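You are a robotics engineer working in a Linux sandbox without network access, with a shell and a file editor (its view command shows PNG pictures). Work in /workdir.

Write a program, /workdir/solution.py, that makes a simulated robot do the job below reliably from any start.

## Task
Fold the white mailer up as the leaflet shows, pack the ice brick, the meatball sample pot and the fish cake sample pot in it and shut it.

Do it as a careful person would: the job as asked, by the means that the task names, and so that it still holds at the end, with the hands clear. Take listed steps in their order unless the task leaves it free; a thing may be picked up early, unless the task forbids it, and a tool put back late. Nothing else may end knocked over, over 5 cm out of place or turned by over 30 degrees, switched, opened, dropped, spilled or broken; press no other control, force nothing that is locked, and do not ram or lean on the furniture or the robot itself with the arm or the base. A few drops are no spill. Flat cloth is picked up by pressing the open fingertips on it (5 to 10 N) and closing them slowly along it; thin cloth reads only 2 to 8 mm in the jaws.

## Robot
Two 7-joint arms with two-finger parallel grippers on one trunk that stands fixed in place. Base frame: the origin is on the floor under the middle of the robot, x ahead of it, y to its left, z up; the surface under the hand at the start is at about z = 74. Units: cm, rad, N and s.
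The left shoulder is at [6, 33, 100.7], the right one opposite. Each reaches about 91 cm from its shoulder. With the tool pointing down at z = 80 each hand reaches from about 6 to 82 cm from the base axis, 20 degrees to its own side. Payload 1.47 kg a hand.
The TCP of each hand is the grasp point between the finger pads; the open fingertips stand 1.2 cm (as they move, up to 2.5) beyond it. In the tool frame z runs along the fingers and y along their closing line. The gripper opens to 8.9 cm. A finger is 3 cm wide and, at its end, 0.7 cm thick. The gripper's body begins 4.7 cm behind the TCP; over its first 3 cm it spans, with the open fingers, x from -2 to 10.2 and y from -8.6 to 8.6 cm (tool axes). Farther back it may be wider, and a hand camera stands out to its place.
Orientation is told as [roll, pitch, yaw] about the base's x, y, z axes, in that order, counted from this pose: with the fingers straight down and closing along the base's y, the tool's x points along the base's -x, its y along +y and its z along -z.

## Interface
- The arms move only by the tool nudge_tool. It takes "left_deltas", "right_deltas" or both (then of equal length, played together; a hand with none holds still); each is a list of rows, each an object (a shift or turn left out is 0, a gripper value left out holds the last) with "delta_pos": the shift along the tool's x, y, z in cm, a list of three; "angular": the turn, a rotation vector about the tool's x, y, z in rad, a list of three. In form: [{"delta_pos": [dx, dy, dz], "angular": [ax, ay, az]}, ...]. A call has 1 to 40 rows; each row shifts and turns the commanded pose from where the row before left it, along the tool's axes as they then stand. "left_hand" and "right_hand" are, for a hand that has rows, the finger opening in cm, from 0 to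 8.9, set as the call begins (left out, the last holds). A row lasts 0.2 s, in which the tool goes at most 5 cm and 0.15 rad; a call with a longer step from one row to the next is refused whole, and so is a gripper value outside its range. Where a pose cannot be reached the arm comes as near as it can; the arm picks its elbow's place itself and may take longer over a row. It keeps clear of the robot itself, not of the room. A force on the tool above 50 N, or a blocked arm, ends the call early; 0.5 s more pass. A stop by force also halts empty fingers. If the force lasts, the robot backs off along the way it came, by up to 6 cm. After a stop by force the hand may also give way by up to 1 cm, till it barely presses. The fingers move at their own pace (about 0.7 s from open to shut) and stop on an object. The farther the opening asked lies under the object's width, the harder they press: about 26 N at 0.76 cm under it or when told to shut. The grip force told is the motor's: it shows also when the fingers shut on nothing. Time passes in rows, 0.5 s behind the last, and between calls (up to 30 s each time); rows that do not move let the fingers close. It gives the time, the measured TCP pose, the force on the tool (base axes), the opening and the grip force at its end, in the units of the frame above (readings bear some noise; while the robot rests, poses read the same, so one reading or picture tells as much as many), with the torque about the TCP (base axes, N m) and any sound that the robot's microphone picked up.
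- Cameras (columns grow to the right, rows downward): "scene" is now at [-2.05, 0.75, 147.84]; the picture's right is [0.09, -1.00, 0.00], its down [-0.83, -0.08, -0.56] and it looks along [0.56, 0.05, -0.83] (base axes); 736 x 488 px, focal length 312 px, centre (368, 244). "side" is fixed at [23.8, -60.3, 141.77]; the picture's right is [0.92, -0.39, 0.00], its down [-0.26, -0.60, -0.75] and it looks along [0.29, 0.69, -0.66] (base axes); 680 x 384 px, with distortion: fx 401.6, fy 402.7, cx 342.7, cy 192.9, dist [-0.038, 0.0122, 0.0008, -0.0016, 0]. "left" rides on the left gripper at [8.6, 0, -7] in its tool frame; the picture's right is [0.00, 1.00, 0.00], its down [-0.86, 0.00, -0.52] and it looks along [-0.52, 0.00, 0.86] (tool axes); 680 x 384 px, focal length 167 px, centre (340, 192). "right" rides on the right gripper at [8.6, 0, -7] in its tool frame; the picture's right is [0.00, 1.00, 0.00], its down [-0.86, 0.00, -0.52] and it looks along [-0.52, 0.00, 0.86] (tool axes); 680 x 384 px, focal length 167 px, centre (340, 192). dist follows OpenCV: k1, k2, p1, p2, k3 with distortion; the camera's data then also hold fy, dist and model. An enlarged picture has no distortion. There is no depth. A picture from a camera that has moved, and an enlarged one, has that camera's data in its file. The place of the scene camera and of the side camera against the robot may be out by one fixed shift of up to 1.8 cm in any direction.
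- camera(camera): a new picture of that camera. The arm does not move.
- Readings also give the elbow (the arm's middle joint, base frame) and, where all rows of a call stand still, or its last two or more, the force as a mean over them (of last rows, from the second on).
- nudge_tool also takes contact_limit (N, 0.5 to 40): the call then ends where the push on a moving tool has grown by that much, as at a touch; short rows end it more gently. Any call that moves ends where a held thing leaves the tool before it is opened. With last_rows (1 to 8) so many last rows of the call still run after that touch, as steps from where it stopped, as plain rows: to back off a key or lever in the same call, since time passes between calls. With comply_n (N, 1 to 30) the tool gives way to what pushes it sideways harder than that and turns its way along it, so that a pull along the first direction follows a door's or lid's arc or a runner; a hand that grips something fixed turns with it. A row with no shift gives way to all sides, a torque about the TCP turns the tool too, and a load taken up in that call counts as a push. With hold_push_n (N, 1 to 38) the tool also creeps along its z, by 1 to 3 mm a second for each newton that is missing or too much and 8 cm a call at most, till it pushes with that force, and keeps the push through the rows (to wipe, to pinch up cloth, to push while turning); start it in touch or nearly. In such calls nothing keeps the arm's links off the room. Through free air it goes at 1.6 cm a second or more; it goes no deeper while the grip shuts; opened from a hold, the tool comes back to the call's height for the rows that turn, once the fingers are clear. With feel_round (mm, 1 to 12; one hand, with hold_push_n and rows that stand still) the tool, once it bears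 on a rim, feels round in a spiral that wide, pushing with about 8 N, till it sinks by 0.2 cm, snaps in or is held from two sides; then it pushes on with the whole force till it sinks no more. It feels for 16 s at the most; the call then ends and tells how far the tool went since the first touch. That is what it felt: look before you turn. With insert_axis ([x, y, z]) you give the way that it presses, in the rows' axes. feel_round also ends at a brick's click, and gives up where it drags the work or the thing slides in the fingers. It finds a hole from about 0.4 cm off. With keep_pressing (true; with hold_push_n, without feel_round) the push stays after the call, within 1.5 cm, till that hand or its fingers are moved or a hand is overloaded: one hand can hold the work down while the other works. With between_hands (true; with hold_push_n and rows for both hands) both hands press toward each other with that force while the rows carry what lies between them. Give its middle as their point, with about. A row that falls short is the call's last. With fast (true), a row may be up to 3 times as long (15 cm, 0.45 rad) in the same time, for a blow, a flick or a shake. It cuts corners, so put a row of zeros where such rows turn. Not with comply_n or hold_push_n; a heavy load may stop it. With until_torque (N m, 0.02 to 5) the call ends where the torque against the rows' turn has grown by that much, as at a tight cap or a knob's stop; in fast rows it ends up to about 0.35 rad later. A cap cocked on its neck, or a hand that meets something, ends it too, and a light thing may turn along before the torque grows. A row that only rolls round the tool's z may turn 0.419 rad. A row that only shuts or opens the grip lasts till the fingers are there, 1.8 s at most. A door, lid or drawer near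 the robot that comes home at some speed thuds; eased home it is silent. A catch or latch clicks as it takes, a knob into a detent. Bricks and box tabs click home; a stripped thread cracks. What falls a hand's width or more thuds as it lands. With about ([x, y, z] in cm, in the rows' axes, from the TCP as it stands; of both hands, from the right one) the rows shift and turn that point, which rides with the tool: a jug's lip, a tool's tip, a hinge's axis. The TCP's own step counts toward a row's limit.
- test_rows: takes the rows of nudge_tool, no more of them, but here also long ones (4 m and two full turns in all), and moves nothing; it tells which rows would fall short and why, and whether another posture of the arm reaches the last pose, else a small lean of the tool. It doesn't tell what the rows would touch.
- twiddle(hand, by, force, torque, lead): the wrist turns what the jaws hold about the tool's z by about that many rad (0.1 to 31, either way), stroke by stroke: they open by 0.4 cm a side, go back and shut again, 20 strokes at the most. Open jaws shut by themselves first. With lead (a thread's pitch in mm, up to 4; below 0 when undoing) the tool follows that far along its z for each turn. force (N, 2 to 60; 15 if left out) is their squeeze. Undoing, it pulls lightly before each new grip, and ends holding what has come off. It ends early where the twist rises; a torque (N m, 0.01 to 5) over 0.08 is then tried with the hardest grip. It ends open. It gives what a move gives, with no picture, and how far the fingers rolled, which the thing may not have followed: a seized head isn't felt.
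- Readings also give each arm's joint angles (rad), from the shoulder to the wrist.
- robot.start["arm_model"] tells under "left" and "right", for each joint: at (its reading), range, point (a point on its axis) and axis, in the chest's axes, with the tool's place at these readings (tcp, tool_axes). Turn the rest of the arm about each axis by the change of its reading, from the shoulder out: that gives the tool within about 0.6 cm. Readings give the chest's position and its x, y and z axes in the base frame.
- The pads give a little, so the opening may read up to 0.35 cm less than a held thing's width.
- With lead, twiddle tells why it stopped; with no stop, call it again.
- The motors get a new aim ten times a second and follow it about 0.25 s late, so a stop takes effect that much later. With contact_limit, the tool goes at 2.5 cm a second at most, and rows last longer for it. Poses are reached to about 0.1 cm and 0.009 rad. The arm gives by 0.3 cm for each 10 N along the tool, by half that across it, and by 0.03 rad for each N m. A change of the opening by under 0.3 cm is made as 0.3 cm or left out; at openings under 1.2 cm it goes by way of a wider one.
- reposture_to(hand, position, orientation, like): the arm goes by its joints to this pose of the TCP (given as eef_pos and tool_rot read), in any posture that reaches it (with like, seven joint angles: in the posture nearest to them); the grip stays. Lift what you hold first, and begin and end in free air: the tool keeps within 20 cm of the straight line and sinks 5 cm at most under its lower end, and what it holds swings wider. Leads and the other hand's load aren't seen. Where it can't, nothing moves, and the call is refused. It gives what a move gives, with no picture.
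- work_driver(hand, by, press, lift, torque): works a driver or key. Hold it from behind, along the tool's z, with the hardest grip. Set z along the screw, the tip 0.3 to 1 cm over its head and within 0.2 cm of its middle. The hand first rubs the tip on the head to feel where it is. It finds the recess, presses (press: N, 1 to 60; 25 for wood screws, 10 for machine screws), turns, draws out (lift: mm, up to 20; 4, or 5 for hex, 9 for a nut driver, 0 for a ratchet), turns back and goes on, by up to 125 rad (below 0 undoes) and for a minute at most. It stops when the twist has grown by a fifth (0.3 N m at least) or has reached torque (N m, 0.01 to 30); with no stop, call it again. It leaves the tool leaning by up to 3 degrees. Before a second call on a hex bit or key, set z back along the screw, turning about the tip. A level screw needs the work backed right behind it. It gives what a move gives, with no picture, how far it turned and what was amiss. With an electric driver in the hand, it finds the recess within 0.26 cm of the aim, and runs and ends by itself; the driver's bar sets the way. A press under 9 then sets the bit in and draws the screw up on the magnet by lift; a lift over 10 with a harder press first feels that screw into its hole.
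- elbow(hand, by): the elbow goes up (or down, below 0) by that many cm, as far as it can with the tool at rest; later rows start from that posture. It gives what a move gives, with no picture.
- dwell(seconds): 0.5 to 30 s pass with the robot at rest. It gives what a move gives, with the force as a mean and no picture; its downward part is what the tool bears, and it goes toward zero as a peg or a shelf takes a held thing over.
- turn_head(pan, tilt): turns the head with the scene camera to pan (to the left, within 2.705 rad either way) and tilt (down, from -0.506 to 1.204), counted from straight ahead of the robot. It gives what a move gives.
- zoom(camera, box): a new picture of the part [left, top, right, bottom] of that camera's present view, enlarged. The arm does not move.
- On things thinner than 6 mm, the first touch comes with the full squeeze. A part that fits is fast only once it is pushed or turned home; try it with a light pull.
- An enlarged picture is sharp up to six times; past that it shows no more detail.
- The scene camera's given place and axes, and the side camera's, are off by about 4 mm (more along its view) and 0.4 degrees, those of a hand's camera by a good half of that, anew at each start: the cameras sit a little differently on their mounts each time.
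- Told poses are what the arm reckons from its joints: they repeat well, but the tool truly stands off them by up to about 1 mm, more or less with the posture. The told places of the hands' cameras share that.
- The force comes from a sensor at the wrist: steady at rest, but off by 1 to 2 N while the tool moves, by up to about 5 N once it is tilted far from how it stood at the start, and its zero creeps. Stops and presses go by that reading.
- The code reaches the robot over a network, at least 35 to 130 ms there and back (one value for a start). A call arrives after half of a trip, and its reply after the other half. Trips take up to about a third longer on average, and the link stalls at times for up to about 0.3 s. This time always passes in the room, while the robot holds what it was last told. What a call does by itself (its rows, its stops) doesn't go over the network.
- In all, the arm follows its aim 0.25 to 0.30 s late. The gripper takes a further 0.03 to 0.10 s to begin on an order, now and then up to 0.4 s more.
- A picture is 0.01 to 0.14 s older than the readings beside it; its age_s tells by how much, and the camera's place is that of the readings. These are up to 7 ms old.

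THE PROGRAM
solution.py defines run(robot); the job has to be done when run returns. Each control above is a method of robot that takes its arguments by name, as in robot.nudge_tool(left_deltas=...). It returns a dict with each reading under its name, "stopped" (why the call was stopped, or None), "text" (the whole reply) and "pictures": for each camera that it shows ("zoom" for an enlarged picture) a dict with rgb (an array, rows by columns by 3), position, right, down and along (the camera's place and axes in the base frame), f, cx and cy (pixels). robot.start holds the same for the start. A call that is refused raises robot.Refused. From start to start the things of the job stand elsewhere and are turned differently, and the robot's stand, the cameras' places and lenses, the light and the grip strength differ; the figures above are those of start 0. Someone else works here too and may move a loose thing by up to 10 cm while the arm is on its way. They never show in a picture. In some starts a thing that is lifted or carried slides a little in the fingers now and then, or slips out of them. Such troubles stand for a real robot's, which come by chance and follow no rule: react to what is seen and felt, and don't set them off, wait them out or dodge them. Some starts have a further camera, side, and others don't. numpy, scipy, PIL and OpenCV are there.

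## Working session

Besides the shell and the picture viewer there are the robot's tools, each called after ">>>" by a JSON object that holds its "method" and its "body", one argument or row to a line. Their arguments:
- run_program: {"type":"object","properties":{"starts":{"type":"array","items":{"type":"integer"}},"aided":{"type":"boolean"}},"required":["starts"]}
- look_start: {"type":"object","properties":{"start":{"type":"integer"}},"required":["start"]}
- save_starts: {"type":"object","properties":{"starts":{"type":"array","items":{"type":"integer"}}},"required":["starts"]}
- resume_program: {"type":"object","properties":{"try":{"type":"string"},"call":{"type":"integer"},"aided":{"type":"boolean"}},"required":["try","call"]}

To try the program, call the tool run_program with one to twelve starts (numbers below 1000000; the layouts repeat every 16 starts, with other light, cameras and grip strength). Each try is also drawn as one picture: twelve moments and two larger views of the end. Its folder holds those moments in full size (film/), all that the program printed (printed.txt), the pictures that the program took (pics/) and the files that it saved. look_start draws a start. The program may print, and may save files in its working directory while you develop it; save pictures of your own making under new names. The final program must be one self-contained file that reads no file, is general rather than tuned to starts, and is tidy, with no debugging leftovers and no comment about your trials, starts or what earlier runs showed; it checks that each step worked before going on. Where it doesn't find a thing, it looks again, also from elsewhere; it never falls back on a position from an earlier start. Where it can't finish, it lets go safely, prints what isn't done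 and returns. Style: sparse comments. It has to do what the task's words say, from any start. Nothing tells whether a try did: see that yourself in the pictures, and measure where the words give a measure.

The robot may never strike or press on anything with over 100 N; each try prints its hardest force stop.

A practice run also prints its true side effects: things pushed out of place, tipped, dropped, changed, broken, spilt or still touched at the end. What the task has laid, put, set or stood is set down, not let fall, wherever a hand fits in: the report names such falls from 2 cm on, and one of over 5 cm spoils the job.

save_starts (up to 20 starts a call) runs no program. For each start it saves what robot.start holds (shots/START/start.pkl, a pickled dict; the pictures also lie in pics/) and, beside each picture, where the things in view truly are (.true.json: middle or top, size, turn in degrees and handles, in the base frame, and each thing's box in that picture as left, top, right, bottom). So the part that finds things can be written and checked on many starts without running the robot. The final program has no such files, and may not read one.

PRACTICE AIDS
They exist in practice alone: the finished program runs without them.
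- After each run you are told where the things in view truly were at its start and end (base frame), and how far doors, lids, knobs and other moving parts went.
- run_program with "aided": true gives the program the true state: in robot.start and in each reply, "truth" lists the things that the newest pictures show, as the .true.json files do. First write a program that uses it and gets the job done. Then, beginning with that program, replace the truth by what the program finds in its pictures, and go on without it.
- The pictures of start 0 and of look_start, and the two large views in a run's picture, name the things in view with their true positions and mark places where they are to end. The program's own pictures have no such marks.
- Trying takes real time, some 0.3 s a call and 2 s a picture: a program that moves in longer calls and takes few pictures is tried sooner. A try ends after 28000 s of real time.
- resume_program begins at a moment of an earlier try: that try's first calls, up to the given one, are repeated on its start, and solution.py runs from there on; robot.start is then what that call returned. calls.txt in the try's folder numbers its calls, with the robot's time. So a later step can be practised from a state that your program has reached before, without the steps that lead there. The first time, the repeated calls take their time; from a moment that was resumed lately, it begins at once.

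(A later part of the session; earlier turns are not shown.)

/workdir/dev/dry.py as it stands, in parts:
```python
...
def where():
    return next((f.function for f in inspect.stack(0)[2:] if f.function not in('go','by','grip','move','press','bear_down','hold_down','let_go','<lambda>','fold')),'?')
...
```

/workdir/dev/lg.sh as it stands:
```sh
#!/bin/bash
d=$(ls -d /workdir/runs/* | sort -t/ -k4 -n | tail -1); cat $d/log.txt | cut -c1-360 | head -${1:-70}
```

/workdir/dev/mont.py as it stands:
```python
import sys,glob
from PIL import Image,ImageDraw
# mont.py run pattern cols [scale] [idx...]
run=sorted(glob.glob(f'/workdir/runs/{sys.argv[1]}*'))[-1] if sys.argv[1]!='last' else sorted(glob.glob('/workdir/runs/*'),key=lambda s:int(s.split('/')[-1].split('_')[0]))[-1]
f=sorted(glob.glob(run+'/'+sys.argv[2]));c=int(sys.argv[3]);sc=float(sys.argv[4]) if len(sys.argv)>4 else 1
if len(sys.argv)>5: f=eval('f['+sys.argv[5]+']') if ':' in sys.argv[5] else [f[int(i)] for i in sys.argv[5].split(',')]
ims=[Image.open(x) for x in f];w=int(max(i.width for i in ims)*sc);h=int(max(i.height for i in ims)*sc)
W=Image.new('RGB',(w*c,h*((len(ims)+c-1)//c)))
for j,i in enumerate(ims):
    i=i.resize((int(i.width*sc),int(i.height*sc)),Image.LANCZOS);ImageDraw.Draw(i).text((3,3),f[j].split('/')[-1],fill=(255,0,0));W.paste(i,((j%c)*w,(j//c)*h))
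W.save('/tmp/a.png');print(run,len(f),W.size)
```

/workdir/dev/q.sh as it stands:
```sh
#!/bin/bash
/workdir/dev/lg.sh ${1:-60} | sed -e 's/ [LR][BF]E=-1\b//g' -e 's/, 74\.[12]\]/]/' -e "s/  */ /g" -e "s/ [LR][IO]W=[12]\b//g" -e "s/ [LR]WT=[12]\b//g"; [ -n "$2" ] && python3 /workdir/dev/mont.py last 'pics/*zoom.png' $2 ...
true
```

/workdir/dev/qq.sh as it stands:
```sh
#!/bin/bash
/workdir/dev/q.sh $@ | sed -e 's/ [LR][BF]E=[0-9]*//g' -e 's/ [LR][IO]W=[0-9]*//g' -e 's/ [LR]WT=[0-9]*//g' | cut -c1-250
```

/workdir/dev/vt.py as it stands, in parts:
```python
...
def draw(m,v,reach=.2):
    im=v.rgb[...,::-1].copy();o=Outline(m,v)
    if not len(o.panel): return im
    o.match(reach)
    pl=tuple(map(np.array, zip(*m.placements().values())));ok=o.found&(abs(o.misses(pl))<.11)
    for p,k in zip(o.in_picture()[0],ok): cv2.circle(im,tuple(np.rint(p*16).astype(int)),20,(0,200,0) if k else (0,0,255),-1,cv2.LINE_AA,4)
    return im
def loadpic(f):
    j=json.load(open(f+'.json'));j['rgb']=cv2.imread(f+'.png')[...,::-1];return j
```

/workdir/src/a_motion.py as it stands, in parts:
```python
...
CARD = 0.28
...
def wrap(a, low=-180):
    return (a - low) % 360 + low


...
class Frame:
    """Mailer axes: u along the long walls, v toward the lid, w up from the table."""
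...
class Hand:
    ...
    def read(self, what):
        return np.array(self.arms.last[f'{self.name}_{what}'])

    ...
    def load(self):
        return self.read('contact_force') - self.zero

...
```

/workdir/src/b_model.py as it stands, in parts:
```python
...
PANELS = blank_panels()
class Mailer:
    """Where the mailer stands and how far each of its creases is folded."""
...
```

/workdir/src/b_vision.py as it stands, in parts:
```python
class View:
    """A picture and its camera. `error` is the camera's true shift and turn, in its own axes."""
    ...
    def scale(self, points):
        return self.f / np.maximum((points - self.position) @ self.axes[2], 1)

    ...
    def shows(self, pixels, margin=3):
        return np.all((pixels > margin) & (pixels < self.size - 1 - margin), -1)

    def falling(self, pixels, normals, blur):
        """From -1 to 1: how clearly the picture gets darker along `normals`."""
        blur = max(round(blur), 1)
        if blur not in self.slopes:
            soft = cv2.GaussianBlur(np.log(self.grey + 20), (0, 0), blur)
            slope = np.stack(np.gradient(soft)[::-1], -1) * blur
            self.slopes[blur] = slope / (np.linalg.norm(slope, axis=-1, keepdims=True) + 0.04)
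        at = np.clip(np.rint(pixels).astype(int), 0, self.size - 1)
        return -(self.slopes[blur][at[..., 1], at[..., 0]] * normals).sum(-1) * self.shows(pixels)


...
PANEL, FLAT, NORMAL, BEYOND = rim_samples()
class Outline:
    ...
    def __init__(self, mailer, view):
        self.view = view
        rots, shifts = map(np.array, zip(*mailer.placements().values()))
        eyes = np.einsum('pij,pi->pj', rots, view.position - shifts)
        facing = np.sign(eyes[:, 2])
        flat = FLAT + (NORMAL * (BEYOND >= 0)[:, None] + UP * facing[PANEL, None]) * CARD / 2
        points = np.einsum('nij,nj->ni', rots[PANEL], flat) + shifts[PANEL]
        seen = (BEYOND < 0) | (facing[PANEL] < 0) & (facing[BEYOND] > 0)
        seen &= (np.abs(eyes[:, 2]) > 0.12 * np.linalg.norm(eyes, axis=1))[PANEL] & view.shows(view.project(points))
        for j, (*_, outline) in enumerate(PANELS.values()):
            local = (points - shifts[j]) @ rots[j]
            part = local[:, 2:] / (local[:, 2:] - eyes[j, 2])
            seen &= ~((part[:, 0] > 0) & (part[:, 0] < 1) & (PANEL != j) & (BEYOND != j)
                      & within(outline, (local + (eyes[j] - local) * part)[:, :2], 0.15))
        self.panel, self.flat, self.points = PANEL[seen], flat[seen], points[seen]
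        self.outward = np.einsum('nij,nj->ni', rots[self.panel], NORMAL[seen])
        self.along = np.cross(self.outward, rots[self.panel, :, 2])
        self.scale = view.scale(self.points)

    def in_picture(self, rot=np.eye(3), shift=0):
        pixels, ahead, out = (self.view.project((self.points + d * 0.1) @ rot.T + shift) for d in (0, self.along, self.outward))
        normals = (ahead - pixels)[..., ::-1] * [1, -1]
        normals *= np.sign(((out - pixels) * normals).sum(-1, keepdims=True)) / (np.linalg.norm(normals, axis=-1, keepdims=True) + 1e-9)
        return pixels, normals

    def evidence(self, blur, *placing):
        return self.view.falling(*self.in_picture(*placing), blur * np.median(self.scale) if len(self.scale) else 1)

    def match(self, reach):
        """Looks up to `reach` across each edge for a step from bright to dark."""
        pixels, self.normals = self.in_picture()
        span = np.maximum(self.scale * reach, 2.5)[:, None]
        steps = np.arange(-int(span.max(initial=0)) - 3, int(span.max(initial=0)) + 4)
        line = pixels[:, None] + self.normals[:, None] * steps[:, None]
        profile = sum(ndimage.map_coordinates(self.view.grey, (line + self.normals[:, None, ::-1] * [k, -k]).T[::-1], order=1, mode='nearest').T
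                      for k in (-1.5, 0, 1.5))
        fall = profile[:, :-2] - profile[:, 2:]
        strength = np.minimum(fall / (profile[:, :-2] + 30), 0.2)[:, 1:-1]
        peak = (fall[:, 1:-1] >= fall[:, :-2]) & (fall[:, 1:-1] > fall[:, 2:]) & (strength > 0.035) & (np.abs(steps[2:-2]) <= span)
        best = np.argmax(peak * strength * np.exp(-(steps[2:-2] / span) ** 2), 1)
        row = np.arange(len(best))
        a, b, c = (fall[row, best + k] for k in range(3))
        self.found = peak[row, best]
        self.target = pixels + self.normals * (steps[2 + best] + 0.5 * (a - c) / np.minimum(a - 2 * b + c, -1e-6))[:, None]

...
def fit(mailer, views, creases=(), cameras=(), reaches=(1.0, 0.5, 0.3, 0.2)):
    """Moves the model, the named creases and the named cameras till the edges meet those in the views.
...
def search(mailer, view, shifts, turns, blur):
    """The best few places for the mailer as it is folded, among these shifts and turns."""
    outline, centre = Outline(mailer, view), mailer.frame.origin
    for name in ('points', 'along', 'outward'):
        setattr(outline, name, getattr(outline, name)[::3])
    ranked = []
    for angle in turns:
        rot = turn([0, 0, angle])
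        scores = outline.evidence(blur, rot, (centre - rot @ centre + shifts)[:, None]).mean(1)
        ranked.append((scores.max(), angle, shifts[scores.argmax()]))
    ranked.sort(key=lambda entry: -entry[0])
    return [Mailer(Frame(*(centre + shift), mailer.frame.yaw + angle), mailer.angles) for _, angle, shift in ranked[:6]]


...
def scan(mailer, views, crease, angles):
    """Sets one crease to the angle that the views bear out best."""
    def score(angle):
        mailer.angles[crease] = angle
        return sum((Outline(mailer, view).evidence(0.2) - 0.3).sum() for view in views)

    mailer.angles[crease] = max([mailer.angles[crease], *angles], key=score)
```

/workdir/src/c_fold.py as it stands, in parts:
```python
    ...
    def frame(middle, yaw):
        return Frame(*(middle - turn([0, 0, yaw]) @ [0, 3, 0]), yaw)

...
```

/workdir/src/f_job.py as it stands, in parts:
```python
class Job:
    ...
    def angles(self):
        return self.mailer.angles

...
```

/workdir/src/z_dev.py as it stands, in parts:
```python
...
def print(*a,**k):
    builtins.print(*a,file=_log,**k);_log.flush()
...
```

```bash
cd /workdir && dev/q.sh 150 | grep -v "^touch" | cut -c1-220
```

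```text
== place 37 51.6
38 look [38.96 -4.44] 293.5 q=0.99 err [0.16 0.16] 0.5 
45 dragged L [-0.6 2.4 9.9] R [-1.7 -2.9 7.7] [39.0, -0.2] -8.0 0 
51 look [36.41 5.02] 259.7 q=0.12 err [-2.59 5.22] -92.3 the mailer is not to be seen
CHEAT pose
59 dragged L [-0.6 -0.3 6.6] R [-3.2 -0.4 6.8] [39.9, 0.0] -3.0 0 
63 look [39.94 0.24] -2.6 q=0.96 err [0.04 0.24] 0.4 
64 look [39.94 0.25] -2.6 q=0.96 err [0.04 0.25] 0.4 
calibrated {'scene': array([ 0.59, -0.6 , 0.43, -0.49, 0.06, 0.15]), 'left': array([ 0.15, -0.22, -0.32, 0.07, 0.11, 0.25]), 'right': array([-0.06, 0.19, 0.3 , -0.14, 0.03, -0.04])} [40.06 0.01 74.21] -2.444740454692275 
== back 85 139.4
102 edge [-0. -0.06 -0.12] [-0.03 0.15 0.06] L [ 0.6 5.5 -0.2] R [-0.3 1.6 27. ] [39.9, 0.0] -3.0 0 
103 walk L [-3.6 2.6 1.6] R [-1.8 -2.1 29. ] [39.9, -0.2] -3.0 0 BW=8 lid=8 TF=3
105 132 L [-2.2 1.1 4.1] R [-1.1 -0.9 28.1] [39.9, -0.2] -3.0 0 BW=126
108 look [40.12 -0.28] -2.9 q=0.89 err [ 0.22 -0.08] 0.1 BW=67(67)[2/2] lid=0(1)[3/4] TF=3(1)[32/32] 
113 dwelt L [0.5 4.5 4. ] R [-1.4 0.1 30. ] [39.9, -0.4] -3.0 0 BW=140 LBE=-9 RBE=-9
115 free L [-2. -0.8 1.1] R [0.2 0. 0.1] [39.9, -0.4] -3.0 0 BW=82
116 look [40.06 -0.38] -3.2 q=0.92 err [0.16 0.02] -0.2 BW=82(82)[0/2] lid=1(1)[1/4] TF=2(1)[31/32] 
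121 dwelt L [2.6 5.7 6.7] R [-1.1 1.1 28.2] [39.9, -0.3] -3.0 0 BW=148 LBE=-27 RBE=-27
123 free L [-2.1 -0.7 1.4] R [0.1 0. 0.1] [39.9, -0.3] -3.0 0 BW=88 LBE=-12 RBE=-12
124 look [40.09 -0.37] -3.1 q=0.79 err [ 0.19 -0.07] -0.1 BW=88(88)[0/2] lid=-0(1)[1/4] TF=2(1)[0/0] 
== front 124 232.8
128 tip L [-1.6 -0.8 1.4] R [-0.2 -0.3 0.1] [40.0, -0.4, 75.6] -3.0 16 BW=75 LBE=-10
129 under L [-1.6 -0.8 0.9] R [-0.1 -0.3 0.4] [40.0, -0.4, 75.6] -3.0 16 BW=75
136 hold L [ 1. 0.1 27.1] R [-0.3 -1.5 -3.8] [39.9, -0.3] -4.0 0 BW=74 FW=39 RBE=-10
137 over L [ 0.9 0. 27.5] R [-0.5 -3.5 2.5] [39.9, -0.3] -4.0 0 BW=74 FW=132 RBE=-10
138 dwelt L [ 0.9 0.2 27.2] R [-0.2 -3.1 2.2] [39.9, -0.3] -4.0 0 BW=75 FW=132 RBE=-10
141 free L [ 0.4 -0.1 -0.2] R [ 0. -0.5 0.2] [39.9, -0.2] -4.0 0 BW=75 FW=78
145 look [40.08 -0.3 ] -4.1 q=0.76 err [ 0.18 -0.1 ] -0.1 BW=74(75)[2/2] FW=78(78)[26/26] 
== turn 145 281.7
161 look [45.19 -0.29] 90.0 q=0.39 err [ 0.19 -0.09] 0.0 BW=80(74?)[0/36] FW=75(76?)[26/26] the mailer is not to be seen
CHEAT pose
== ears 161 304.5
169 look [45.14 -0.37] 90.6 q=0.40 err [ 0.24 -0.07] 0.6 BW=80(74)[1/34] 
172 ear L [-2. -1.3 2.3] R [-0.6 -1.7 15.7] [44.9, -0.3] 90.0 0 BW=80 FW=90 RBE=157
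174 rel L [-3. -2. 2.3] R [-0.4 -1.9 15.2] [44.9, -0.3] 90.0 0 BW=80 FW=90 RBE=93
177 ear L [-3.8 -1.2 1.5] R [ 0. -1.3 15. ] [44.9, -0.3] 90.0 0 BW=80 FW=90 RBE=93 RFE=158
179 rel L [-2.6 -1.4 2.1] R [-0.1 -1.6 14.6] [44.9, -0.3] 90.0 0 BW=80 FW=90 LBE=-10 RBE=93 RFE=94
182 look [45.21 -0.32] 90.7 q=0.49 err [ 0.31 -0.02] 0.7 RBE=93(93)[21/25] RFE=94(94)[18/18] 
189 look [45.04 -0.36] 90.2 q=0.49 err [ 0.24 -0.06] 0.2 BW=80(80?)[3/44] FW=77(78?)[24/26] 
200 look [45.12 -0.31] 90.3 q=0.37 err [ 0.12 -0.01] 0.3 BW=64(80)[0/2] the mailer is not to be seen
CHEAT pose
CHEAT back
203 ear L [ 0.7 0. 14.3] R [ 0.6 -0.7 0.4] [44.9, -0.3] 90.0 0 BW=79 FW=90 LBE=156 RBE=93 RFE=94
205 rel L [ 0.7 0.1 14.2] R [0. 0. 0.3] [44.9, -0.3] 90.0 0 FW=90 LBE=93 RBE=93 RFE=94
208 ear L [ 0.7 0.2 13.8] R [-0.6 -1.2 0.1] [44.9, -0.3] 90.0 0 BW=79 FW=90 LBE=92 LFE=155 RBE=93 RFE=94
210 rel L [ 0.9 0.3 13.5] R [-0.2 -0.2 0.4] [44.9, -0.3] 90.0 0 BW=79 FW=90 LBE=92 LFE=92 RBE=93 RFE=94
216 look [45.21 6.89] 90.1 q=0.18 err [0.31 7.19] 0.1 LBE=54(92)[1/6] LFE=-6(92)[9/18] the mailer is not to be seen
CHEAT pose
CHEAT ('back ear', -1)
CHEAT ('front ear', -1)
== sides 216 425.7
218 tilt L [ 0.2 -0.5 0.2] R [ 0. -0.3 0.6] [45.0, -0.1, 75.3] 90.0 6 BW=79 FW=85 LFE=92 RBE=93 RFE=94 ROW=3
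222 down L [-0.4 -0.4 13.6] R [-0.4 -0.6 -0.1] [44.9, -0.2] 90.0 0 BW=79 FW=91 LBE=92 LFE=92 LIW=6 LOW=12 LWT=6 RBE=93 RFE=94
225 raised L [ 0. -0.8 13.5] R [ 0. -0.6 0.5] [44.9, -0.2] 90.0 0 BW=79 FW=90 LFE=92 RBE=93 RFE=94
229 erect L [ 1. -1.2 12.4] R [-0.2 -0.5 0.4] [44.9, -0.2] 90.0 0 BW=88 FW=90 LFE=92 RBE=93 RFE=94
234 look [45.12 -0.2 ] 90.2 q=0.36 err [0.22 0. ] 0.2 LOW=43(41?)[15/32] BW=67(88)[0/2] the mailer is not to be seen
CHEAT pose
CHEAT back
239 r0 L [ 0.4 0.6 13.4] R [-0.2 -1.3 0.6] [44.9, -0.2] 90.0 0 FW=90 LBE=92 LFE=92 LIW=5 LOW=90 LWT=6 RBE=93 RFE=94
240 r113 L [ 0.2 0.6 13.1] R [ 0.2 -0.5 2.9] [44.9, -0.2] 90.0 0 BW=88 FW=90 LBE=92 LFE=92 LIW=11 LOW=90 LWT=99 RBE=93 RFE=94
242 r128 4.81 L [ 0.5 0.8 13.1] R [-0.3 0.1 2.5] [44.9, -0.2] 90.0 0 BW=88 LIW=28 LWT=99
244 r140 4.24 L [ 0.3 0.7 12.9] R [-0.7 0.5 2.2] [44.9, -0.2] 90.0 0 BW=88 LIW=40 LWT=99
246 r152 3.35 L [ 0.5 0.4 12.8] R [0.2 0.7 1.8] [44.9, -0.2] 90.0 0 BW=88 LIW=53 LWT=99
248 r164 2.65 L [ 0.7 -0.1 12.6] R [0.2 4. 2.2] [44.9, -0.2] 90.0 0 BW=88 LIW=62 LWT=98
250 r174 2.21 L [ 1. -4. 11.3] R [-2.3 3.2 6.3] [44.9, -0.5] 91.0 0 BW=88 LIW=77 LWT=88
252 pinch 0.96 L [ 1.4 -1.1 11.9] R [-2.4 -3.2 10.3] [44.9, -0.3] 90.0 0 BW=88 FW=90 LBE=90 LFE=90 LIW=108 LOW=90 LWT=72 RBE=93 RFE=94
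255 NOTE ['heard: click']
258 press L [ 1.3 -0.7 11.1] R [-3.2 -1.3 9.7] [44.9, -0.3] 90.0 0 FW=90 LBE=90 LFE=90 LIW=92 LOW=90 LWT=88 RBE=93 RFE=94
260 free L [ 2.5 -2.2 10.1] R [-0.4 -0.2 0.4] [44.9, -0.3] 90.0 0 BW=88 FW=90 LFE=89 LIW=92 RBE=93 RFE=94
267 look [45.03 -0.26] 90.3 q=0.42 err [ 0.13 -0.06] 0.3 BW=90(88?)[10/51] FW=90(90?)[60/128] LOW=89(90)[21/43] 
275 look [45.15 -0.28] 90.4 q=0.44 err [ 0.15 -0.08] 0.4 BW=68(89)[0/2] 
CHEAT back
277 tilt L [-3.1 -1.6 2.2] R [-0.7 -0.2 -0.3] [44.9, -0.3, 75.2] 90.0 6 BW=89 FW=90 LBE=89 LFE=89 LIW=92 LOW=90 LWT=88
281 down L [-2.7 -1.5 1.6] R [-1. -1.4 16. ] [45.0, -0.2] 90.0 0 BW=89 FW=90 LBE=89 LFE=89 LIW=92 LOW=90 LWT=88 RFE=94 RIW=6 ROW=12 RWT=6
284 raised L [ 0.2 -0.6 0.2] R [-0.6 -0.7 15.2] [45.0, -0.2] 90.0 0 BW=89 FW=91 LBE=89 LFE=89 LIW=92 LOW=90 LWT=88 RFE=94
286 look [45.15 -0.24] 90.8 q=0.50 err [ 0.15 -0.04] 0.8 ROW=43(42?)[15/33] BW=90(89)[11/50] 
291 r0 L [0.4 0.1 0.3] R [-0.4 -0.2 15.2] [45.0, -0.2] 90.0 0 FW=91 LBE=89 LFE=89 LIW=92 LOW=90 LWT=88 RFE=94 RIW=4 ROW=90 RWT=5
292 r113 L [ 0.2 -1. 2.2] R [ 0.2 -0.3 14.2] [45.0, -0.2] 91.0 0 FW=91 LFE=89 LIW=92 LOW=90 LWT=88 RBE=93 RFE=94 RIW=11 ROW=91 RWT=99
294 r128 4.73 L [ 1.2 -1.1 2.2] R [-0.2 -0.3 15.2] [45.0, -0.2] 91.0 0 LIW=92 LWT=88 RIW=27 RWT=99
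296 r140 4.24 L [ 0.6 -1.3 1.8] R [-0.3 -0.6 15.3] [45.0, -0.2] 91.0 0 LIW=92 LWT=88 RIW=39 RWT=99
298 r152 3.41 L [ 0.1 -1.5 1.3] R [-0.1 -0.3 14.9] [45.0, -0.2] 91.0 0 LIW=92 LWT=88 RIW=52 RWT=99
300 r164 2.52 L [ 0.9 -4.6 3.2] R [ 0. 0.1 14.7] [45.0, -0.2] 90.0 0 LIW=92 LWT=88 RIW=62 RWT=98
302 r174 2.21 L [-0.5 -3.8 6.8] R [ 0. 3.2 13.3] [45.0, 0.1] 90.0 0 LIW=92 LWT=88 RIW=74 RWT=89
304 pinch 1.92 L [-4.4 0.3 13.1] R [ 0.3 3.1 13.2] [45.0, 0.1] 90.0 0 FW=91 LBE=89 LFE=89 LIW=92 LOW=90 LWT=88 RBE=89 RFE=89 RIW=86 ROW=89 RWT=81
309 press L [-2.9 1.4 9.9] R [-0.4 0.9 14.6] [45.0, 0.0] 90.0 0 FW=91 LFE=89 LIW=92 LOW=90 LWT=88 RBE=90 RFE=90 RIW=107 ROW=90 RWT=70
311 free L [ 0.7 -0.8 0.1] R [-0.7 0.3 14.9] [45.0, 0.0] 90.0 0 BW=89 FW=91 LBE=89 LFE=89 LIW=92 LOW=90 LWT=88 RFE=90 RIW=107
318 look [45.07 -0.2 ] 91.0 q=0.44 err [ 0.07 -0. ] 1.0 BW=90(89?)[14/48] FW=91(91?)[78/128] ROW=90(90)[17/51] 
== ice brick 318 583.3
320 spot ice (array([ 40.39, -44.14]), 0) ('err', array([ 0.59, -0.14]), -91.0)
325 spot ice (array([44.05, -3.49]), 1) ('err', array([-0.15, -0.09]), -90.0)
in hand (array([-0.07, 0.69]), np.float64(0.66076017108513))
336 spot ice (array([43.78, -4.42]), 1) ('err', array([-0.42, -0.02]), -90.0)
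in box (array([-0.09, 0.97]), np.float64(0.7251984904041394))
344 look [45.09 -0.34] 91.0 q=0.38 err [ 0.09 -0.04] 1.0 the mailer is not to be seen
CHEAT pose
== meatball sample pot 344 611.0
346 spot meat (array([60.39, 22.61]), 9) ('err', array([0.29, 0.01]), -88.0)
350 STOP stopped in row 18 (left hand): the held thing left the tool; the commanded pose is now the measured 
353 look [45.04 -0.32] 90.6 q=0.41 err [ 0.04 -0.02] 0.6 
355 spot meat (array([42.88, 3.7 ]), 0) ('err', array([-0.12, 0. ]), -102.0)
357 STOP stopped in row 4 (left hand): the force on the tool changed by as much as was asked; the commanded p
360 spot meat (array([42.83, 3.72]), 0) ('err', array([-0.17, 0.02]), -102.0)
362 STOP stopped in row 3 (left hand): the force on the tool changed by as much as was asked; the commanded p
365 spot meat (array([42.81, 3.73]), 3) ('err', array([-0.19, 0.03]), -102.0)
367 STOP stopped in row 4 (left hand): the force on the tool changed by as much as was asked; the commanded p
370 spot meat (array([42.85, 3.72]), -15) ('err', array([-0.15, 0.02]), -102.0)
372 STOP stopped in row 3 (left hand): the force on the tool changed by as much as was asked; the commanded p
375 spot meat (array([42.83, 3.72]), -8) ('err', array([-0.17, 0.02]), -102.0)
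377 STOP stopped in row 3 (left hand): the force on the tool changed by as much as was asked; the commanded p
380 spot meat (array([42.85, 3.73]), -8) ('err', array([-0.15, 0.03]), -102.0)
382 STOP stopped in row 4 (left hand): the force on the tool changed by as much as was asked; the commanded p
TROUBLE the meatball sample pot could not be taken
383 L [-1.6 -0.4 0.8] R [-0.2 -0.4 0.6] [45.0, -0.3] 90.0 0 BW=89 FW=91 RBE=92 RFE=90 RIW=63 ROW=49 RWT=51
```

```bash
cd /workdir && cat dev/vt.py; ls runs/064_start3/pics | head -8; ls runs/064_start3/pics | wc -l; grep -h -B12 -A2 click runs/049*/log.txt | cut -c1-200 | sed -e 's/ [LR][BF]E=[0-9]*//g' -e 's/  */ /g'| head -40
```

```text
import pickle,json,glob,sys,time
for f in ('a_motion','b_model','b_vision'): exec(open(f'/workdir/src/{f}.py').read())
np.set_printoptions(precision=2,suppress=True,linewidth=200)
def truth(s):
    th={}
    for f in glob.glob(f'/workdir/shots/{s}/pics/*.true.json'):
        for t in json.load(open(f))['things']: th[t['name']]=t
    return th
def draw(m,v,reach=.2):
    im=v.rgb[...,::-1].copy();o=Outline(m,v)
    if not len(o.panel): return im
    o.match(reach)
    pl=tuple(map(np.array, zip(*m.placements().values())));ok=o.found&(abs(o.misses(pl))<.11)
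    for p,k in zip(o.in_picture()[0],ok): cv2.circle(im,tuple(np.rint(p*16).astype(int)),20,(0,200,0) if k else (0,0,255),-1,cv2.LINE_AA,4)
    return im
def loadpic(f):
    j=json.load(open(f+'.json'));j['rgb']=cv2.imread(f+'.png')[...,::-1];return j
048_zoom.json
048_zoom.png
063_zoom.json
063_zoom.png
064_scene.json
064_scene.png
065_zoom.json
065_zoom.png
150
146 tilt L [0.1 0.4 0.4] R [-0.8 -0.2 0. ] [43.8, 0.0, 75.4] 90.0 7 BW=77 FW=84 ROW=4
150 down L [-0.8 1.1 14.3] R [-0.7 -0.7 -0.7] [43.8, -0.1, 74.2] 90.0 0 BW=77 FW=91 LIW=5 LOW=12 LWT=6 ROW=1
152 raised L [-0.6 1.3 14.8] R [-0.6 -0.6 0.1] [43.8, -0.1, 74.1] 90.0 0 BW=77 FW=91 LIW=1 ROW=1
155 erect L [-0.6 0.1 14.2] R [-0.1 0.3 -0.1] [43.8, 0.0, 74.2] 90.0 0 BW=85 FW=91 lid=1 ROW=1
160 r0 ~85.9 L [-0.6 1.6 14.2] R [-0.5 -0.8 0.8] [43.7, 0.0, 74.2] 90.0 0 FW=91 LIW=4 LOW=90 LWT=5 ROW=1
161 r113 85.3 L [ 0.3 0.7 12.7] R [-0.5 -0.2 3.1] [43.7, 0.0, 74.1] 90.0 0 BW=85 FW=91 LIW=15 LOW=90 LWT=96 ROW=1
163 r128 4.66 L [ 0.3 0.6 12.1] R [0.2 0.6 1.9] [43.7, 0.0, 74.1] 90.0 0 BW=86 LIW=30 LWT=98
165 r140 4.22 L [ 0.2 0.6 13. ] R [-1.4 1.3 1.3] [43.7, 0.0, 74.1] 90.0 0 BW=86 LIW=41 LWT=98
167 r152 3.44 L [-0.1 1. 12.4] R [-0.2 1.2 1.3] [43.7, 0.0, 74.1] 90.0 0 BW=86 LIW=53 LWT=98
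169 r164 2.55 L [ 0.2 -0.3 11.1] R [-2. 3.9 5.8] [43.7, -0.1, 74.1] 90.0 0 BW=86 LIW=62 LWT=98
171 r174 2.18 L [ 0.2 -3.9 9.8] R [-1.4 3.4 7.9] [43.7, -0.4, 74.1] 90.0 0 BW=86 LIW=74 LWT=89
173 pinch 0.93 L [ 0.1 -1.9 10.9] R [-4.3 -5. 14.2] [43.7, -0.3, 74.1] 90.0 0 BW=86 FW=91 LIW=108 LOW=90 LWT=72 ROW=1
NOTE ['heard: click']
179 press L [ 0. -0.7 11.1] R [-3.6 -0.3 10.4] [43.6, -0.1, 74.1] 90.0 0 FW=90 LIW=91 LOW=90 LWT=88 lid=1 ROW=1
180 free L [-0.7 1.4 11.6] R [-0.6 0.3 0.6] [43.6, -0.1, 74.2] 90.0 0 BW=88 FW=90 lid=1 ROW=1
195 tilt L [-0.3 0.6 0.4] R [-0.2 0. -0.6] [43.9, -0.1, 75.2] 90.0 6 BW=89 FW=90 LIW=91 LOW=90 LWT=88 lid=1
199 down L [0.1 1.2 0. ] R [-0.5 1.6 15.3] [43.9, -0.1, 74.2] 90.0 0 BW=89 FW=91 LIW=91 LOW=90 LWT=88 RIW=6 ROW=11 RWT=7
201 raised L [-0.2 0.6 0.6] R [ 0.1 -0.6 13.8] [43.9, -0.1, 74.2] 90.0 0 BW=89 FW=91 LIW=91 LOW=90 LWT=88 lid=1 RIW=1
206 r0 ~89.2 L [-0.7 1.1 0.5] R [ 0.7 1.4 11.7] [43.9, -0.1, 74.2] 90.0 0 FW=91 LIW=91 LOW=90 LWT=88 RIW=4 ROW=90 RWT=5
207 r113 ~88.6 L [-0.4 1.3 2.6] R [-0.6 -1. 13.2] [43.9, -0.1, 74.1] 90.0 0 FW=91 LIW=91 LOW=90 LWT=88 RIW=12 ROW=90 RWT=99
209 r128 4.66 L [-0.1 0.4 2.9] R [-0.5 -0.8 13.5] [43.9, -0.1, 74.1] 90.0 0 LIW=91 LWT=88 RIW=28 RWT=99
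211 r140 4.25 L [0.1 0.1 2.1] R [ 0. -0.9 12.2] [43.9, -0.1, 74.1] 90.0 0 LIW=91 LWT=88 RIW=40 RWT=99
213 r152 3.44 L [-1.1 -0.5 1.2] R [-0.1 -0.7 12.6] [43.9, -0.1, 74.1] 90.0 0 LIW=91 LWT=88 RIW=52 RWT=99
215 r164 2.55 L [-1. -3.7 4.2] R [-0.2 0.6 12.9] [43.9, -0.1, 74.1] 90.0 0 LIW=91 LWT=88 RIW=61 RWT=98
217 r174 2.15 L [-0.8 -2.5 7.7] R [-0.2 3.3 11.4] [43.9, 0.1, 74.1] 90.0 0 LIW=91 LWT=88 RIW=75 RWT=88
219 pinch 0.93 L [-4. 6. 14.2] R [ 0.3 2.5 11.6] [43.9, 0.1, 74.1] 90.0 0 FW=91 LIW=91 LOW=90 LWT=88 RIW=108 ROW=90 RWT=72
NOTE ['heard: click']
225 press L [-3.2 1.4 10.2] R [-0.1 1.1 11.4] [43.9, -0.1, 74.1] 90.0 0 FW=91 LIW=91 LOW=90 LWT=88 RIW=92 ROW=90 RWT=87
226 free L [-0.1 0.6 0.4] R [-0.6 -0.1 12.2] [43.8, -0.1, 74.1] 90.0 0 BW=89 FW=91 LIW=91 LOW=90 LWT=88 lid=1
```

```bash
cd /workdir && grep -c "zoom\|camera" runs/064_start3/calls.txt; ls runs/064_start3/pics/*.png | wc -l; grep "zoom\|camera" runs/064_start3/calls.txt | sed -n 5,14p; ls runs/064_start3/pics/*.png | head -12; cat runs/064_start3/pics/048_zoom.json; python3 - <<'EOF'
import pickle
D=pickle.load(open('/workdir/runs/064_start3/looks.pkl','rb'))
print([(d['calls'],d['cameras']) for d in D])
EOF
```

```text
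83
75
7 8.6 s zoom
8 8.7 s zoom
10 11.0 s camera
25 32.5 s camera
38 51.6 s zoom
49 77.0 s zoom
50 77.1 s camera
51 77.5 s zoom
63 98.9 s zoom
64 99.0 s zoom
runs/064_start3/pics/048_zoom.png
runs/064_start3/pics/063_zoom.png
runs/064_start3/pics/064_scene.png
runs/064_start3/pics/065_zoom.png
runs/064_start3/pics/080_zoom.png
runs/064_start3/pics/081_zoom.png
runs/064_start3/pics/085_zoom.png
runs/064_start3/pics/089_zoom.png
runs/064_start3/pics/093_zoom.png
runs/064_start3/pics/098_zoom.png
runs/064_start3/pics/101_zoom.png
runs/064_start3/pics/105_zoom.png
{"position": [-2.02, -2.89, 148.41], "right": [-0.334, -0.9426, 0.0], "down": [-0.7439, 0.2636, -0.6141], "along": [0.5788, -0.2051, -0.7892], "f": 939.3, "cx": 532.5, "cy": 51.2, "age_s": 0.027}[((37, 38), ['scene']), ((48, 51), ['scene']), ((62, 63), ['scene']), ((63, 64), ['scene']), ((107, 108), ['scene']), ((115, 116), ['scene']), ((123, 124), ['scene']), ((144, 145), ['scene']), ((154, 161), ['scene', 'left', 'right']), ((167, 169), ['scene', 'left']), ((180, 182), ['scene', 'left']), ((186, 189), ['scene', 'left', 'right']), ((195, 200), ['scene', 'right']), ((211, 216), ['scene', 'right']), ((229, 234), ['scene', 'right']), ((264, 267), ['scene', 'left', 'right']), ((273, 275), ['scene', 'left']), ((284, 286), ['scene', 'left']), ((315, 318), ['scene', 'left', 'right']), ((337, 344), ['scene', 'left', 'right']), ((351, 353), ['scene', 'left'])]
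```

```bash
cd /workdir && cat > dev/lk.py <<'EOF'
"""offline looks"""
exec(open('/workdir/dev/vt.py').read())
exec(open('/workdir/src/b_zeyes.py').read())
NAMES={'front':'front wall','back':'back wall','lid':'lid','tuck':'tuck flap'}
for _s,_w in ((1,'right'),(-1,'left')):
    for _k,_v in {'front ear':'front ear','back ear':'back ear','wing':'lid wing','outer':'outer wall','top':'wall top','inner':'inner wall'}.items(): NAMES[_k,_s]=f'{_w} {_v}'
def looks(run):
    d=glob.glob(f'/workdir/runs/{run}*')[0]
    calls=[int(l.split()[0]) for l in open(d+'/calls.txt') if l.split()[-1] in('zoom','camera')]
    pics=sorted(glob.glob(d+'/pics/*.png'),key=lambda f:int(f.split('/')[-1].split('_')[0]))
    pics=[p for p in pics if not p.split('/')[-1].startswith('000')]
    pm=dict(zip(calls[::-1],pics[::-1]))
    out=[]
    for L in pickle.load(open(d+'/looks.pkl','rb')):
        t=L['truth'];m=t.get('white mailer')
        if not m: continue
        L['views']=[View(c,loadpic(pm[L['calls'][0]+1+i][:-4]),L['errors'][c]) for i,c in enumerate(L['cameras'])]
        o,y,an=L['before'];L['prior']=lambda o=o,y=y,an=an:Mailer(Frame(*o,y),an)
        L['true']=Mailer(Frame(*m['centre'][:2],o[2],m['yaw']),{k:(t[NAMES[k]]['now'] if k in NAMES and NAMES[k] in t else 0) for k in PANELS})
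        out.append(L)
    return out
def sheet(ims,cols=3,h=400,f='/tmp/a.png'):
    ims=[cv2.resize(i,None,fx=min(h/i.shape[0],1.3*h/i.shape[1]),fy=min(h/i.shape[0],1.3*h/i.shape[1]),interpolation=cv2.INTER_AREA) for i in ims]
    W=int(1.3*h)+1;S=np.zeros((h*((len(ims)+cols-1)//cols)+1,W*cols,3),np.uint8)
    for k,i in enumerate(ims): S[k//cols*h:k//cols*h+i.shape[0],k%cols*W:k%cols*W+i.shape[1]]=i
    cv2.imwrite(f,S)
EOF
cat > /tmp/k.py <<'EOF'
exec(open('/workdir/dev/lk.py').read())
Ls=looks('064');ims=[]
for i in (8,13,19):
    L=Ls[i]
    for v in L['views']: ims.append(draw(L['true'],v,.3))
L=Ls[14];ims.insert(5,draw(L['true'],L['views'][1],.3))
sheet(ims,3,440)
EOF
python3 /tmp/k.py
```

```text
(no output)
```

View /tmp/a.png

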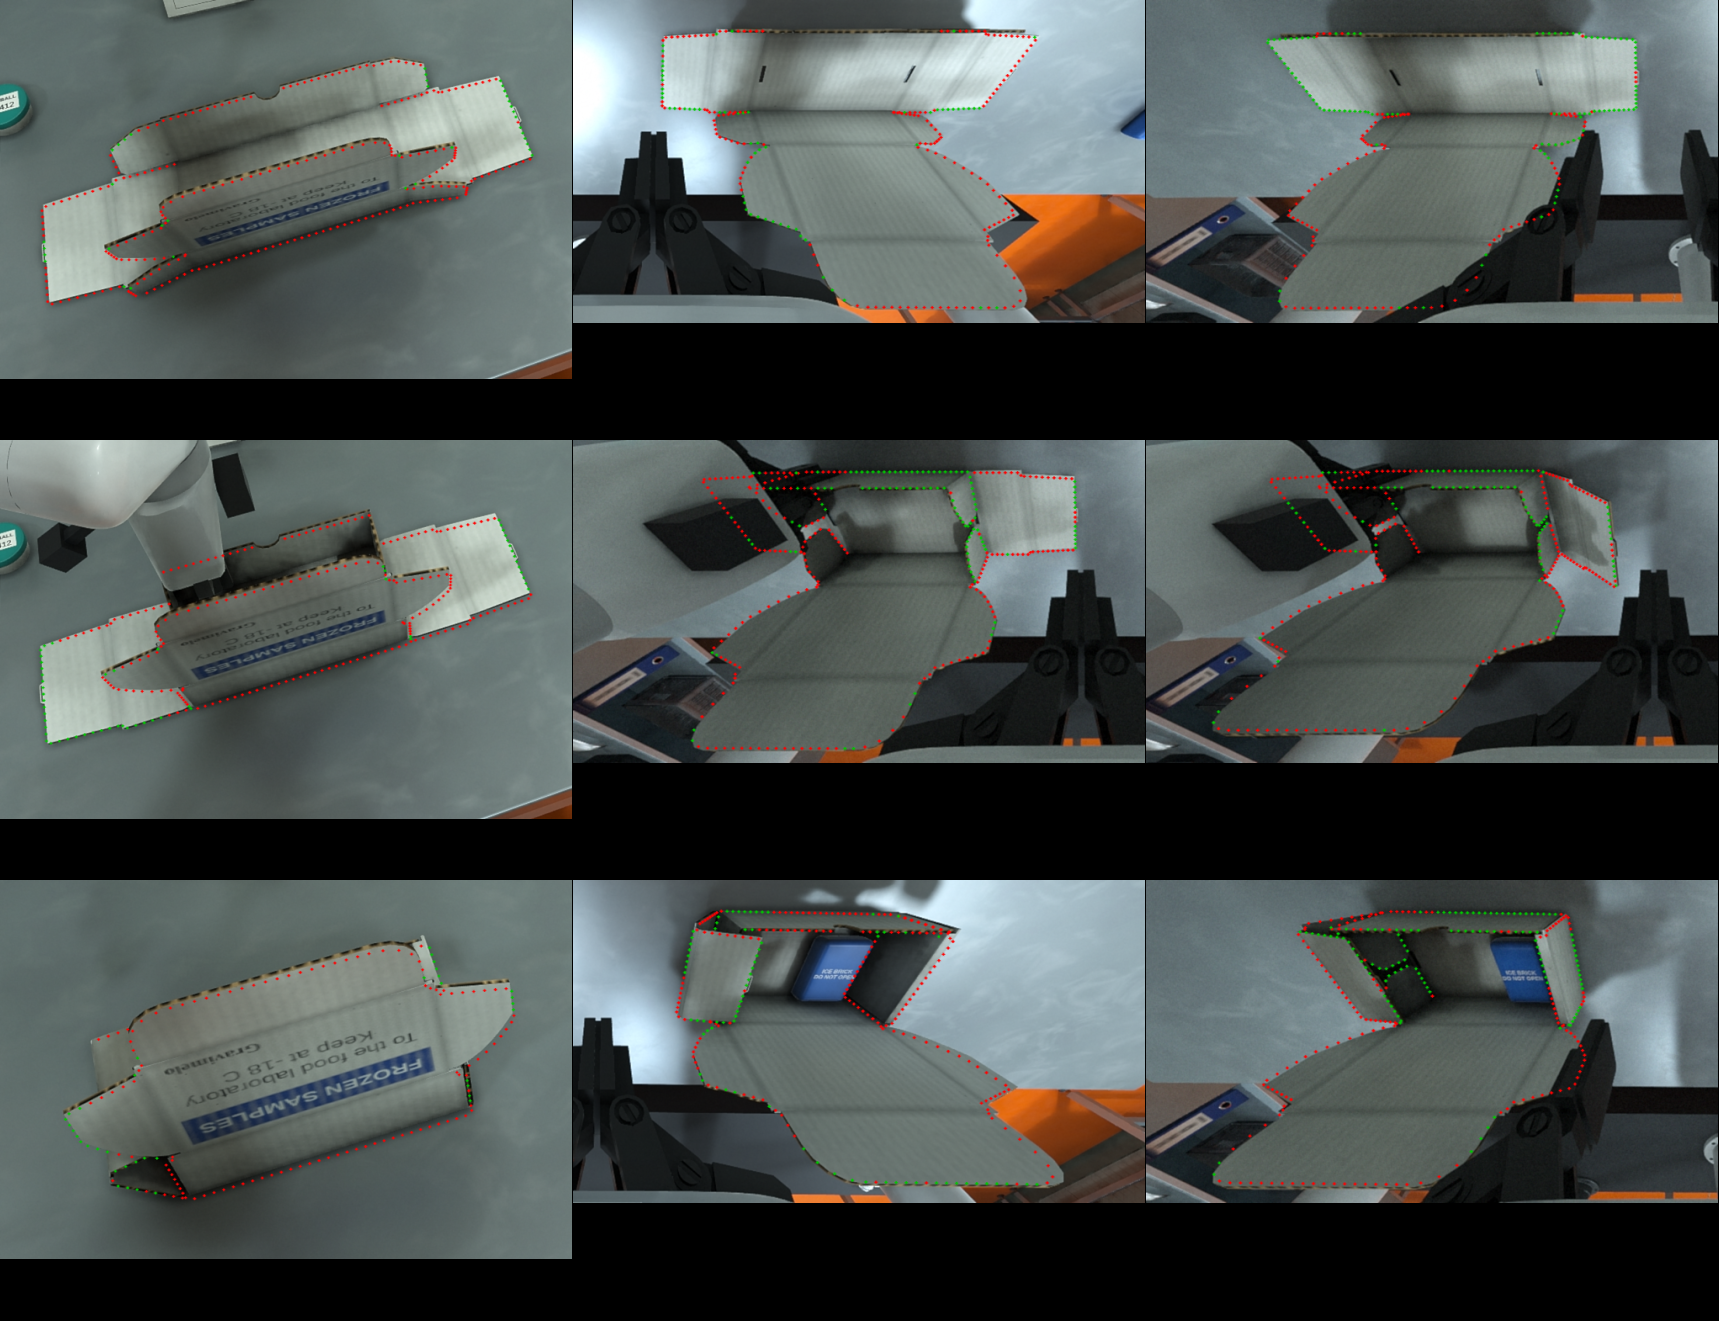

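```bash
cd /workdir && cat > /tmp/ed.py <<'EOF'
def sub(s, a, b, n=1):
    assert s.count(a) >= 1, a
    return s.replace(a, b) if n == 0 else s.replace(a, b, n)
p='src/b_vision.py'; s=open(p).read()
s=sub(s,'''    def falling(self, pixels, normals, blur):
        """From -1 to 1: how clearly the picture gets darker along `normals`."""
''','''    def edginess(self, pixels, normals, falling, blur):
        """From -1 to 1: how clearly an edge crosses `normals`; where `falling`, it has to go from bright to dark."""
''')
s=sub(s,'''        return -(self.slopes[blur][at[..., 1], at[..., 0]] * normals).sum(-1) * self.shows(pixels)
''','''        slope = self.slopes[blur][at[..., 1], at[..., 0]]
        fall = -(slope * normals).sum(-1)
        size = np.linalg.norm(slope, axis=-1) + 1e-6
        return np.where(falling, fall, 2 * fall ** 2 / size - size) * self.shows(pixels)
''')
s=sub(s,'''        self.scale = view.scale(self.points)
''','''        self.scale = view.scale(self.points)
        # Card is brighter than its own cut edge, and from the head flat card is brighter than the table.
        rays = view.position - self.points
        cut = (self.outward * rays).sum(1) / np.linalg.norm(rays, axis=1) * CARD * self.scale
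        self.falling = (BEYOND[seen] < 0) & (cut > 1) | (rots[self.panel, 2, 2] > 0.9) & (view.camera == 'scene')
''')
s=sub(s,'''        return self.view.falling(*self.in_picture(*placing), blur * np.median(self.scale) if len(self.scale) else 1)
''','''        return self.view.edginess(*self.in_picture(*placing), self.falling, blur * np.median(self.scale) if len(self.scale) else 1)
''')
s=sub(s,'"""Looks up to `reach` across each edge for a step from bright to dark."""','"""Looks up to `reach` across each edge for a step in brightness."""')
s=sub(s,'''        strength = np.minimum(fall / (profile[:, :-2] + 30), 0.2)[:, 1:-1]
''','''        fall = np.where(self.falling[:, None], fall, np.abs(fall))
        strength = np.minimum(fall / (np.maximum(profile[:, :-2], profile[:, 2:]) + 30), 0.2)[:, 1:-1]
''')
s=sub(s,"for name in ('points', 'along', 'outward'):","for name in ('points', 'along', 'outward', 'falling'):")
open(p,'w').write(s)
EOF
python3 /tmp/ed.py; cat >> dev/lk.py <<'EOF'
def calib(run,Ls,z=None):
    d=glob.glob(f'/workdir/runs/{run}*')[0]
    calls=[int(l.split()[0]) for l in open(d+'/calls.txt') if l.split()[-1] in('zoom','camera')]
    pics=sorted(glob.glob(d+'/pics/*.png'),key=lambda f:int(f.split('/')[-1].split('_')[0]))
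    pm=dict(zip(calls[::-1],pics[::-1]))
    k=next(i for i in range(len(Ls)-1) if Ls[i+1]['creases'])
    cs=[c for c in calls if c>Ls[k]['calls'][1]][:7]
    err={c:np.zeros(6) for c in('scene','left','right')};err['scene'][:]=Ls[k]['errors']['scene']
    vs=[View(n,loadpic(pm[c][:-4]),err[n]) for c,n in zip(cs,['left']*3+['right']*3+['scene'])]
    m=Ls[k]['prior']();m.frame.origin[2]=z or m.frame.origin[2];fit(m,vs[-1:])
    q=fit(m,vs,cameras=err,reaches=(1,.6,.4,.3,.2))
    print('calib',q,m.frame.origin,m.frame.yaw,Ls[k]['true'].frame.origin,err)
    return m,vs,err
def evaluate(Ls,f=None):
    for i,L in enumerate(Ls):
        m=L['prior']();t=L['true'];views=L['views'];creases=L['creases']
        if np.linalg.norm(m.frame.origin-t.frame.origin)>3 or abs(wrap(m.frame.yaw-t.frame.yaw))>9: continue
        t0=time.time();q=f(m,views,creases)
        print(i,L['calls'][1],'q=%.2f'%q,(m.frame.origin-t.frame.origin)[:2],'%.1f'%wrap(m.frame.yaw-t.frame.yaw),*['%s=%.0f(%.0f)%s'%(k,m.angles[k],t.angles[k],m.support[k]) for k in creases],'%.1fs'%(time.time()-t0))
def track0(mailer,views,creases):
    fit(mailer, views, reaches=(1.2, 0.6))
    for name, (low, high) in creases.items():
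        scan(mailer, views, name, np.arange(low, high + 1, 1.5 if name == 'back' else 3))
    return fit(mailer, views, list(creases), reaches=(0.8, 0.5, 0.3, 0.2))
EOF
cat > /tmp/k.py <<'EOF'
exec(open('/workdir/dev/lk.py').read())
Ls=looks('064')
m,vs,err=calib('064',Ls)
sheet([draw(m,v) for v in vs[:6]],3,440)
evaluate(Ls,track0)
EOF
python3 /tmp/k.py
```

```text
calib 0.919093851132686 [40.07  0.   74.2 ] -2.414617765146809 [39.9  0.  74.2] {'scene': array([ 0.6 , -0.61,  0.45, -0.49,  0.08,  0.17]), 'left': array([ 0.15, -0.2 , -0.31,  0.03,  0.11,  0.28]), 'right': array([-0.05,  0.19,  0.3 , -0.14,  0.03, -0.01])}
0 38 q=0.99 [0.16 0.16] 0.5 0.0s
2 63 q=0.96 [0.04 0.24] 0.4 0.0s
3 64 q=0.96 [0.04 0.25] 0.4 0.0s
4 108 q=0.89 [ 0.22 -0.08] 0.1 back=67(67)(2, 2) lid=0(1)(3, 4) tuck=3(1)(32, 32) 0.3s
5 116 q=0.92 [0.16 0.02] -0.2 back=82(82)(0, 2) lid=1(1)(1, 4) tuck=2(1)(31, 32) 0.3s
6 124 q=0.79 [ 0.19 -0.07] -0.1 back=88(88)(0, 2) lid=-0(1)(1, 4) tuck=2(1)(0, 0) 0.3s
7 145 q=0.79 [ 0.18 -0.09] -0.1 back=74(75)(2, 2) front=78(78)(26, 26) 0.2s
8 161 q=0.55 [ 0.2  -0.08] 0.1 back=74(74)(7, 36) front=75(76)(26, 26) 0.6s
9 169 q=0.58 [ 0.24 -0.02] 0.6 back=74(74)(2, 34) 0.3s
10 182 q=0.59 [ 0.31 -0.01] 0.7 ('back ear', 1)=94(93)(20, 25) ('front ear', 1)=94(94)(18, 18) 0.6s
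11 189 q=0.57 [ 0.25 -0.05] 0.3 back=80(80)(4, 44) front=77(78)(24, 26) 0.5s
12 200 q=0.45 [0.08 0.  ] 0.2 back=80(80)(4, 42) 0.3s
13 216 q=0.47 [0.17 0.01] 0.3 ('back ear', -1)=92(92)(23, 25) ('front ear', -1)=92(92)(17, 18) 0.7s
14 234 q=0.51 [0.22 0.01] 0.2 ('outer', -1)=43(41)(29, 36) back=89(88)(8, 50) 0.4s
15 267 q=0.52 [ 0.1  -0.07] 0.6 back=90(88)(33, 51) front=92(90)(72, 128) ('outer', -1)=89(90)(23, 43) 0.5s
16 275 q=0.61 [ 0.18 -0.07] 0.7 back=89(89)(16, 50) 0.3s
17 286 q=0.61 [ 0.15 -0.05] 0.7 ('outer', 1)=43(42)(17, 33) back=90(89)(21, 50) 0.4s
18 318 q=0.64 [0.02 0.04] 1.3 back=90(89)(44, 48) front=91(91)(86, 128) ('outer', 1)=91(90)(16, 43) 0.5s
19 344 q=0.55 [0.05 0.02] 1.2 0.1s
20 353 q=0.65 [0.04 0.05] 0.8 0.1s
```

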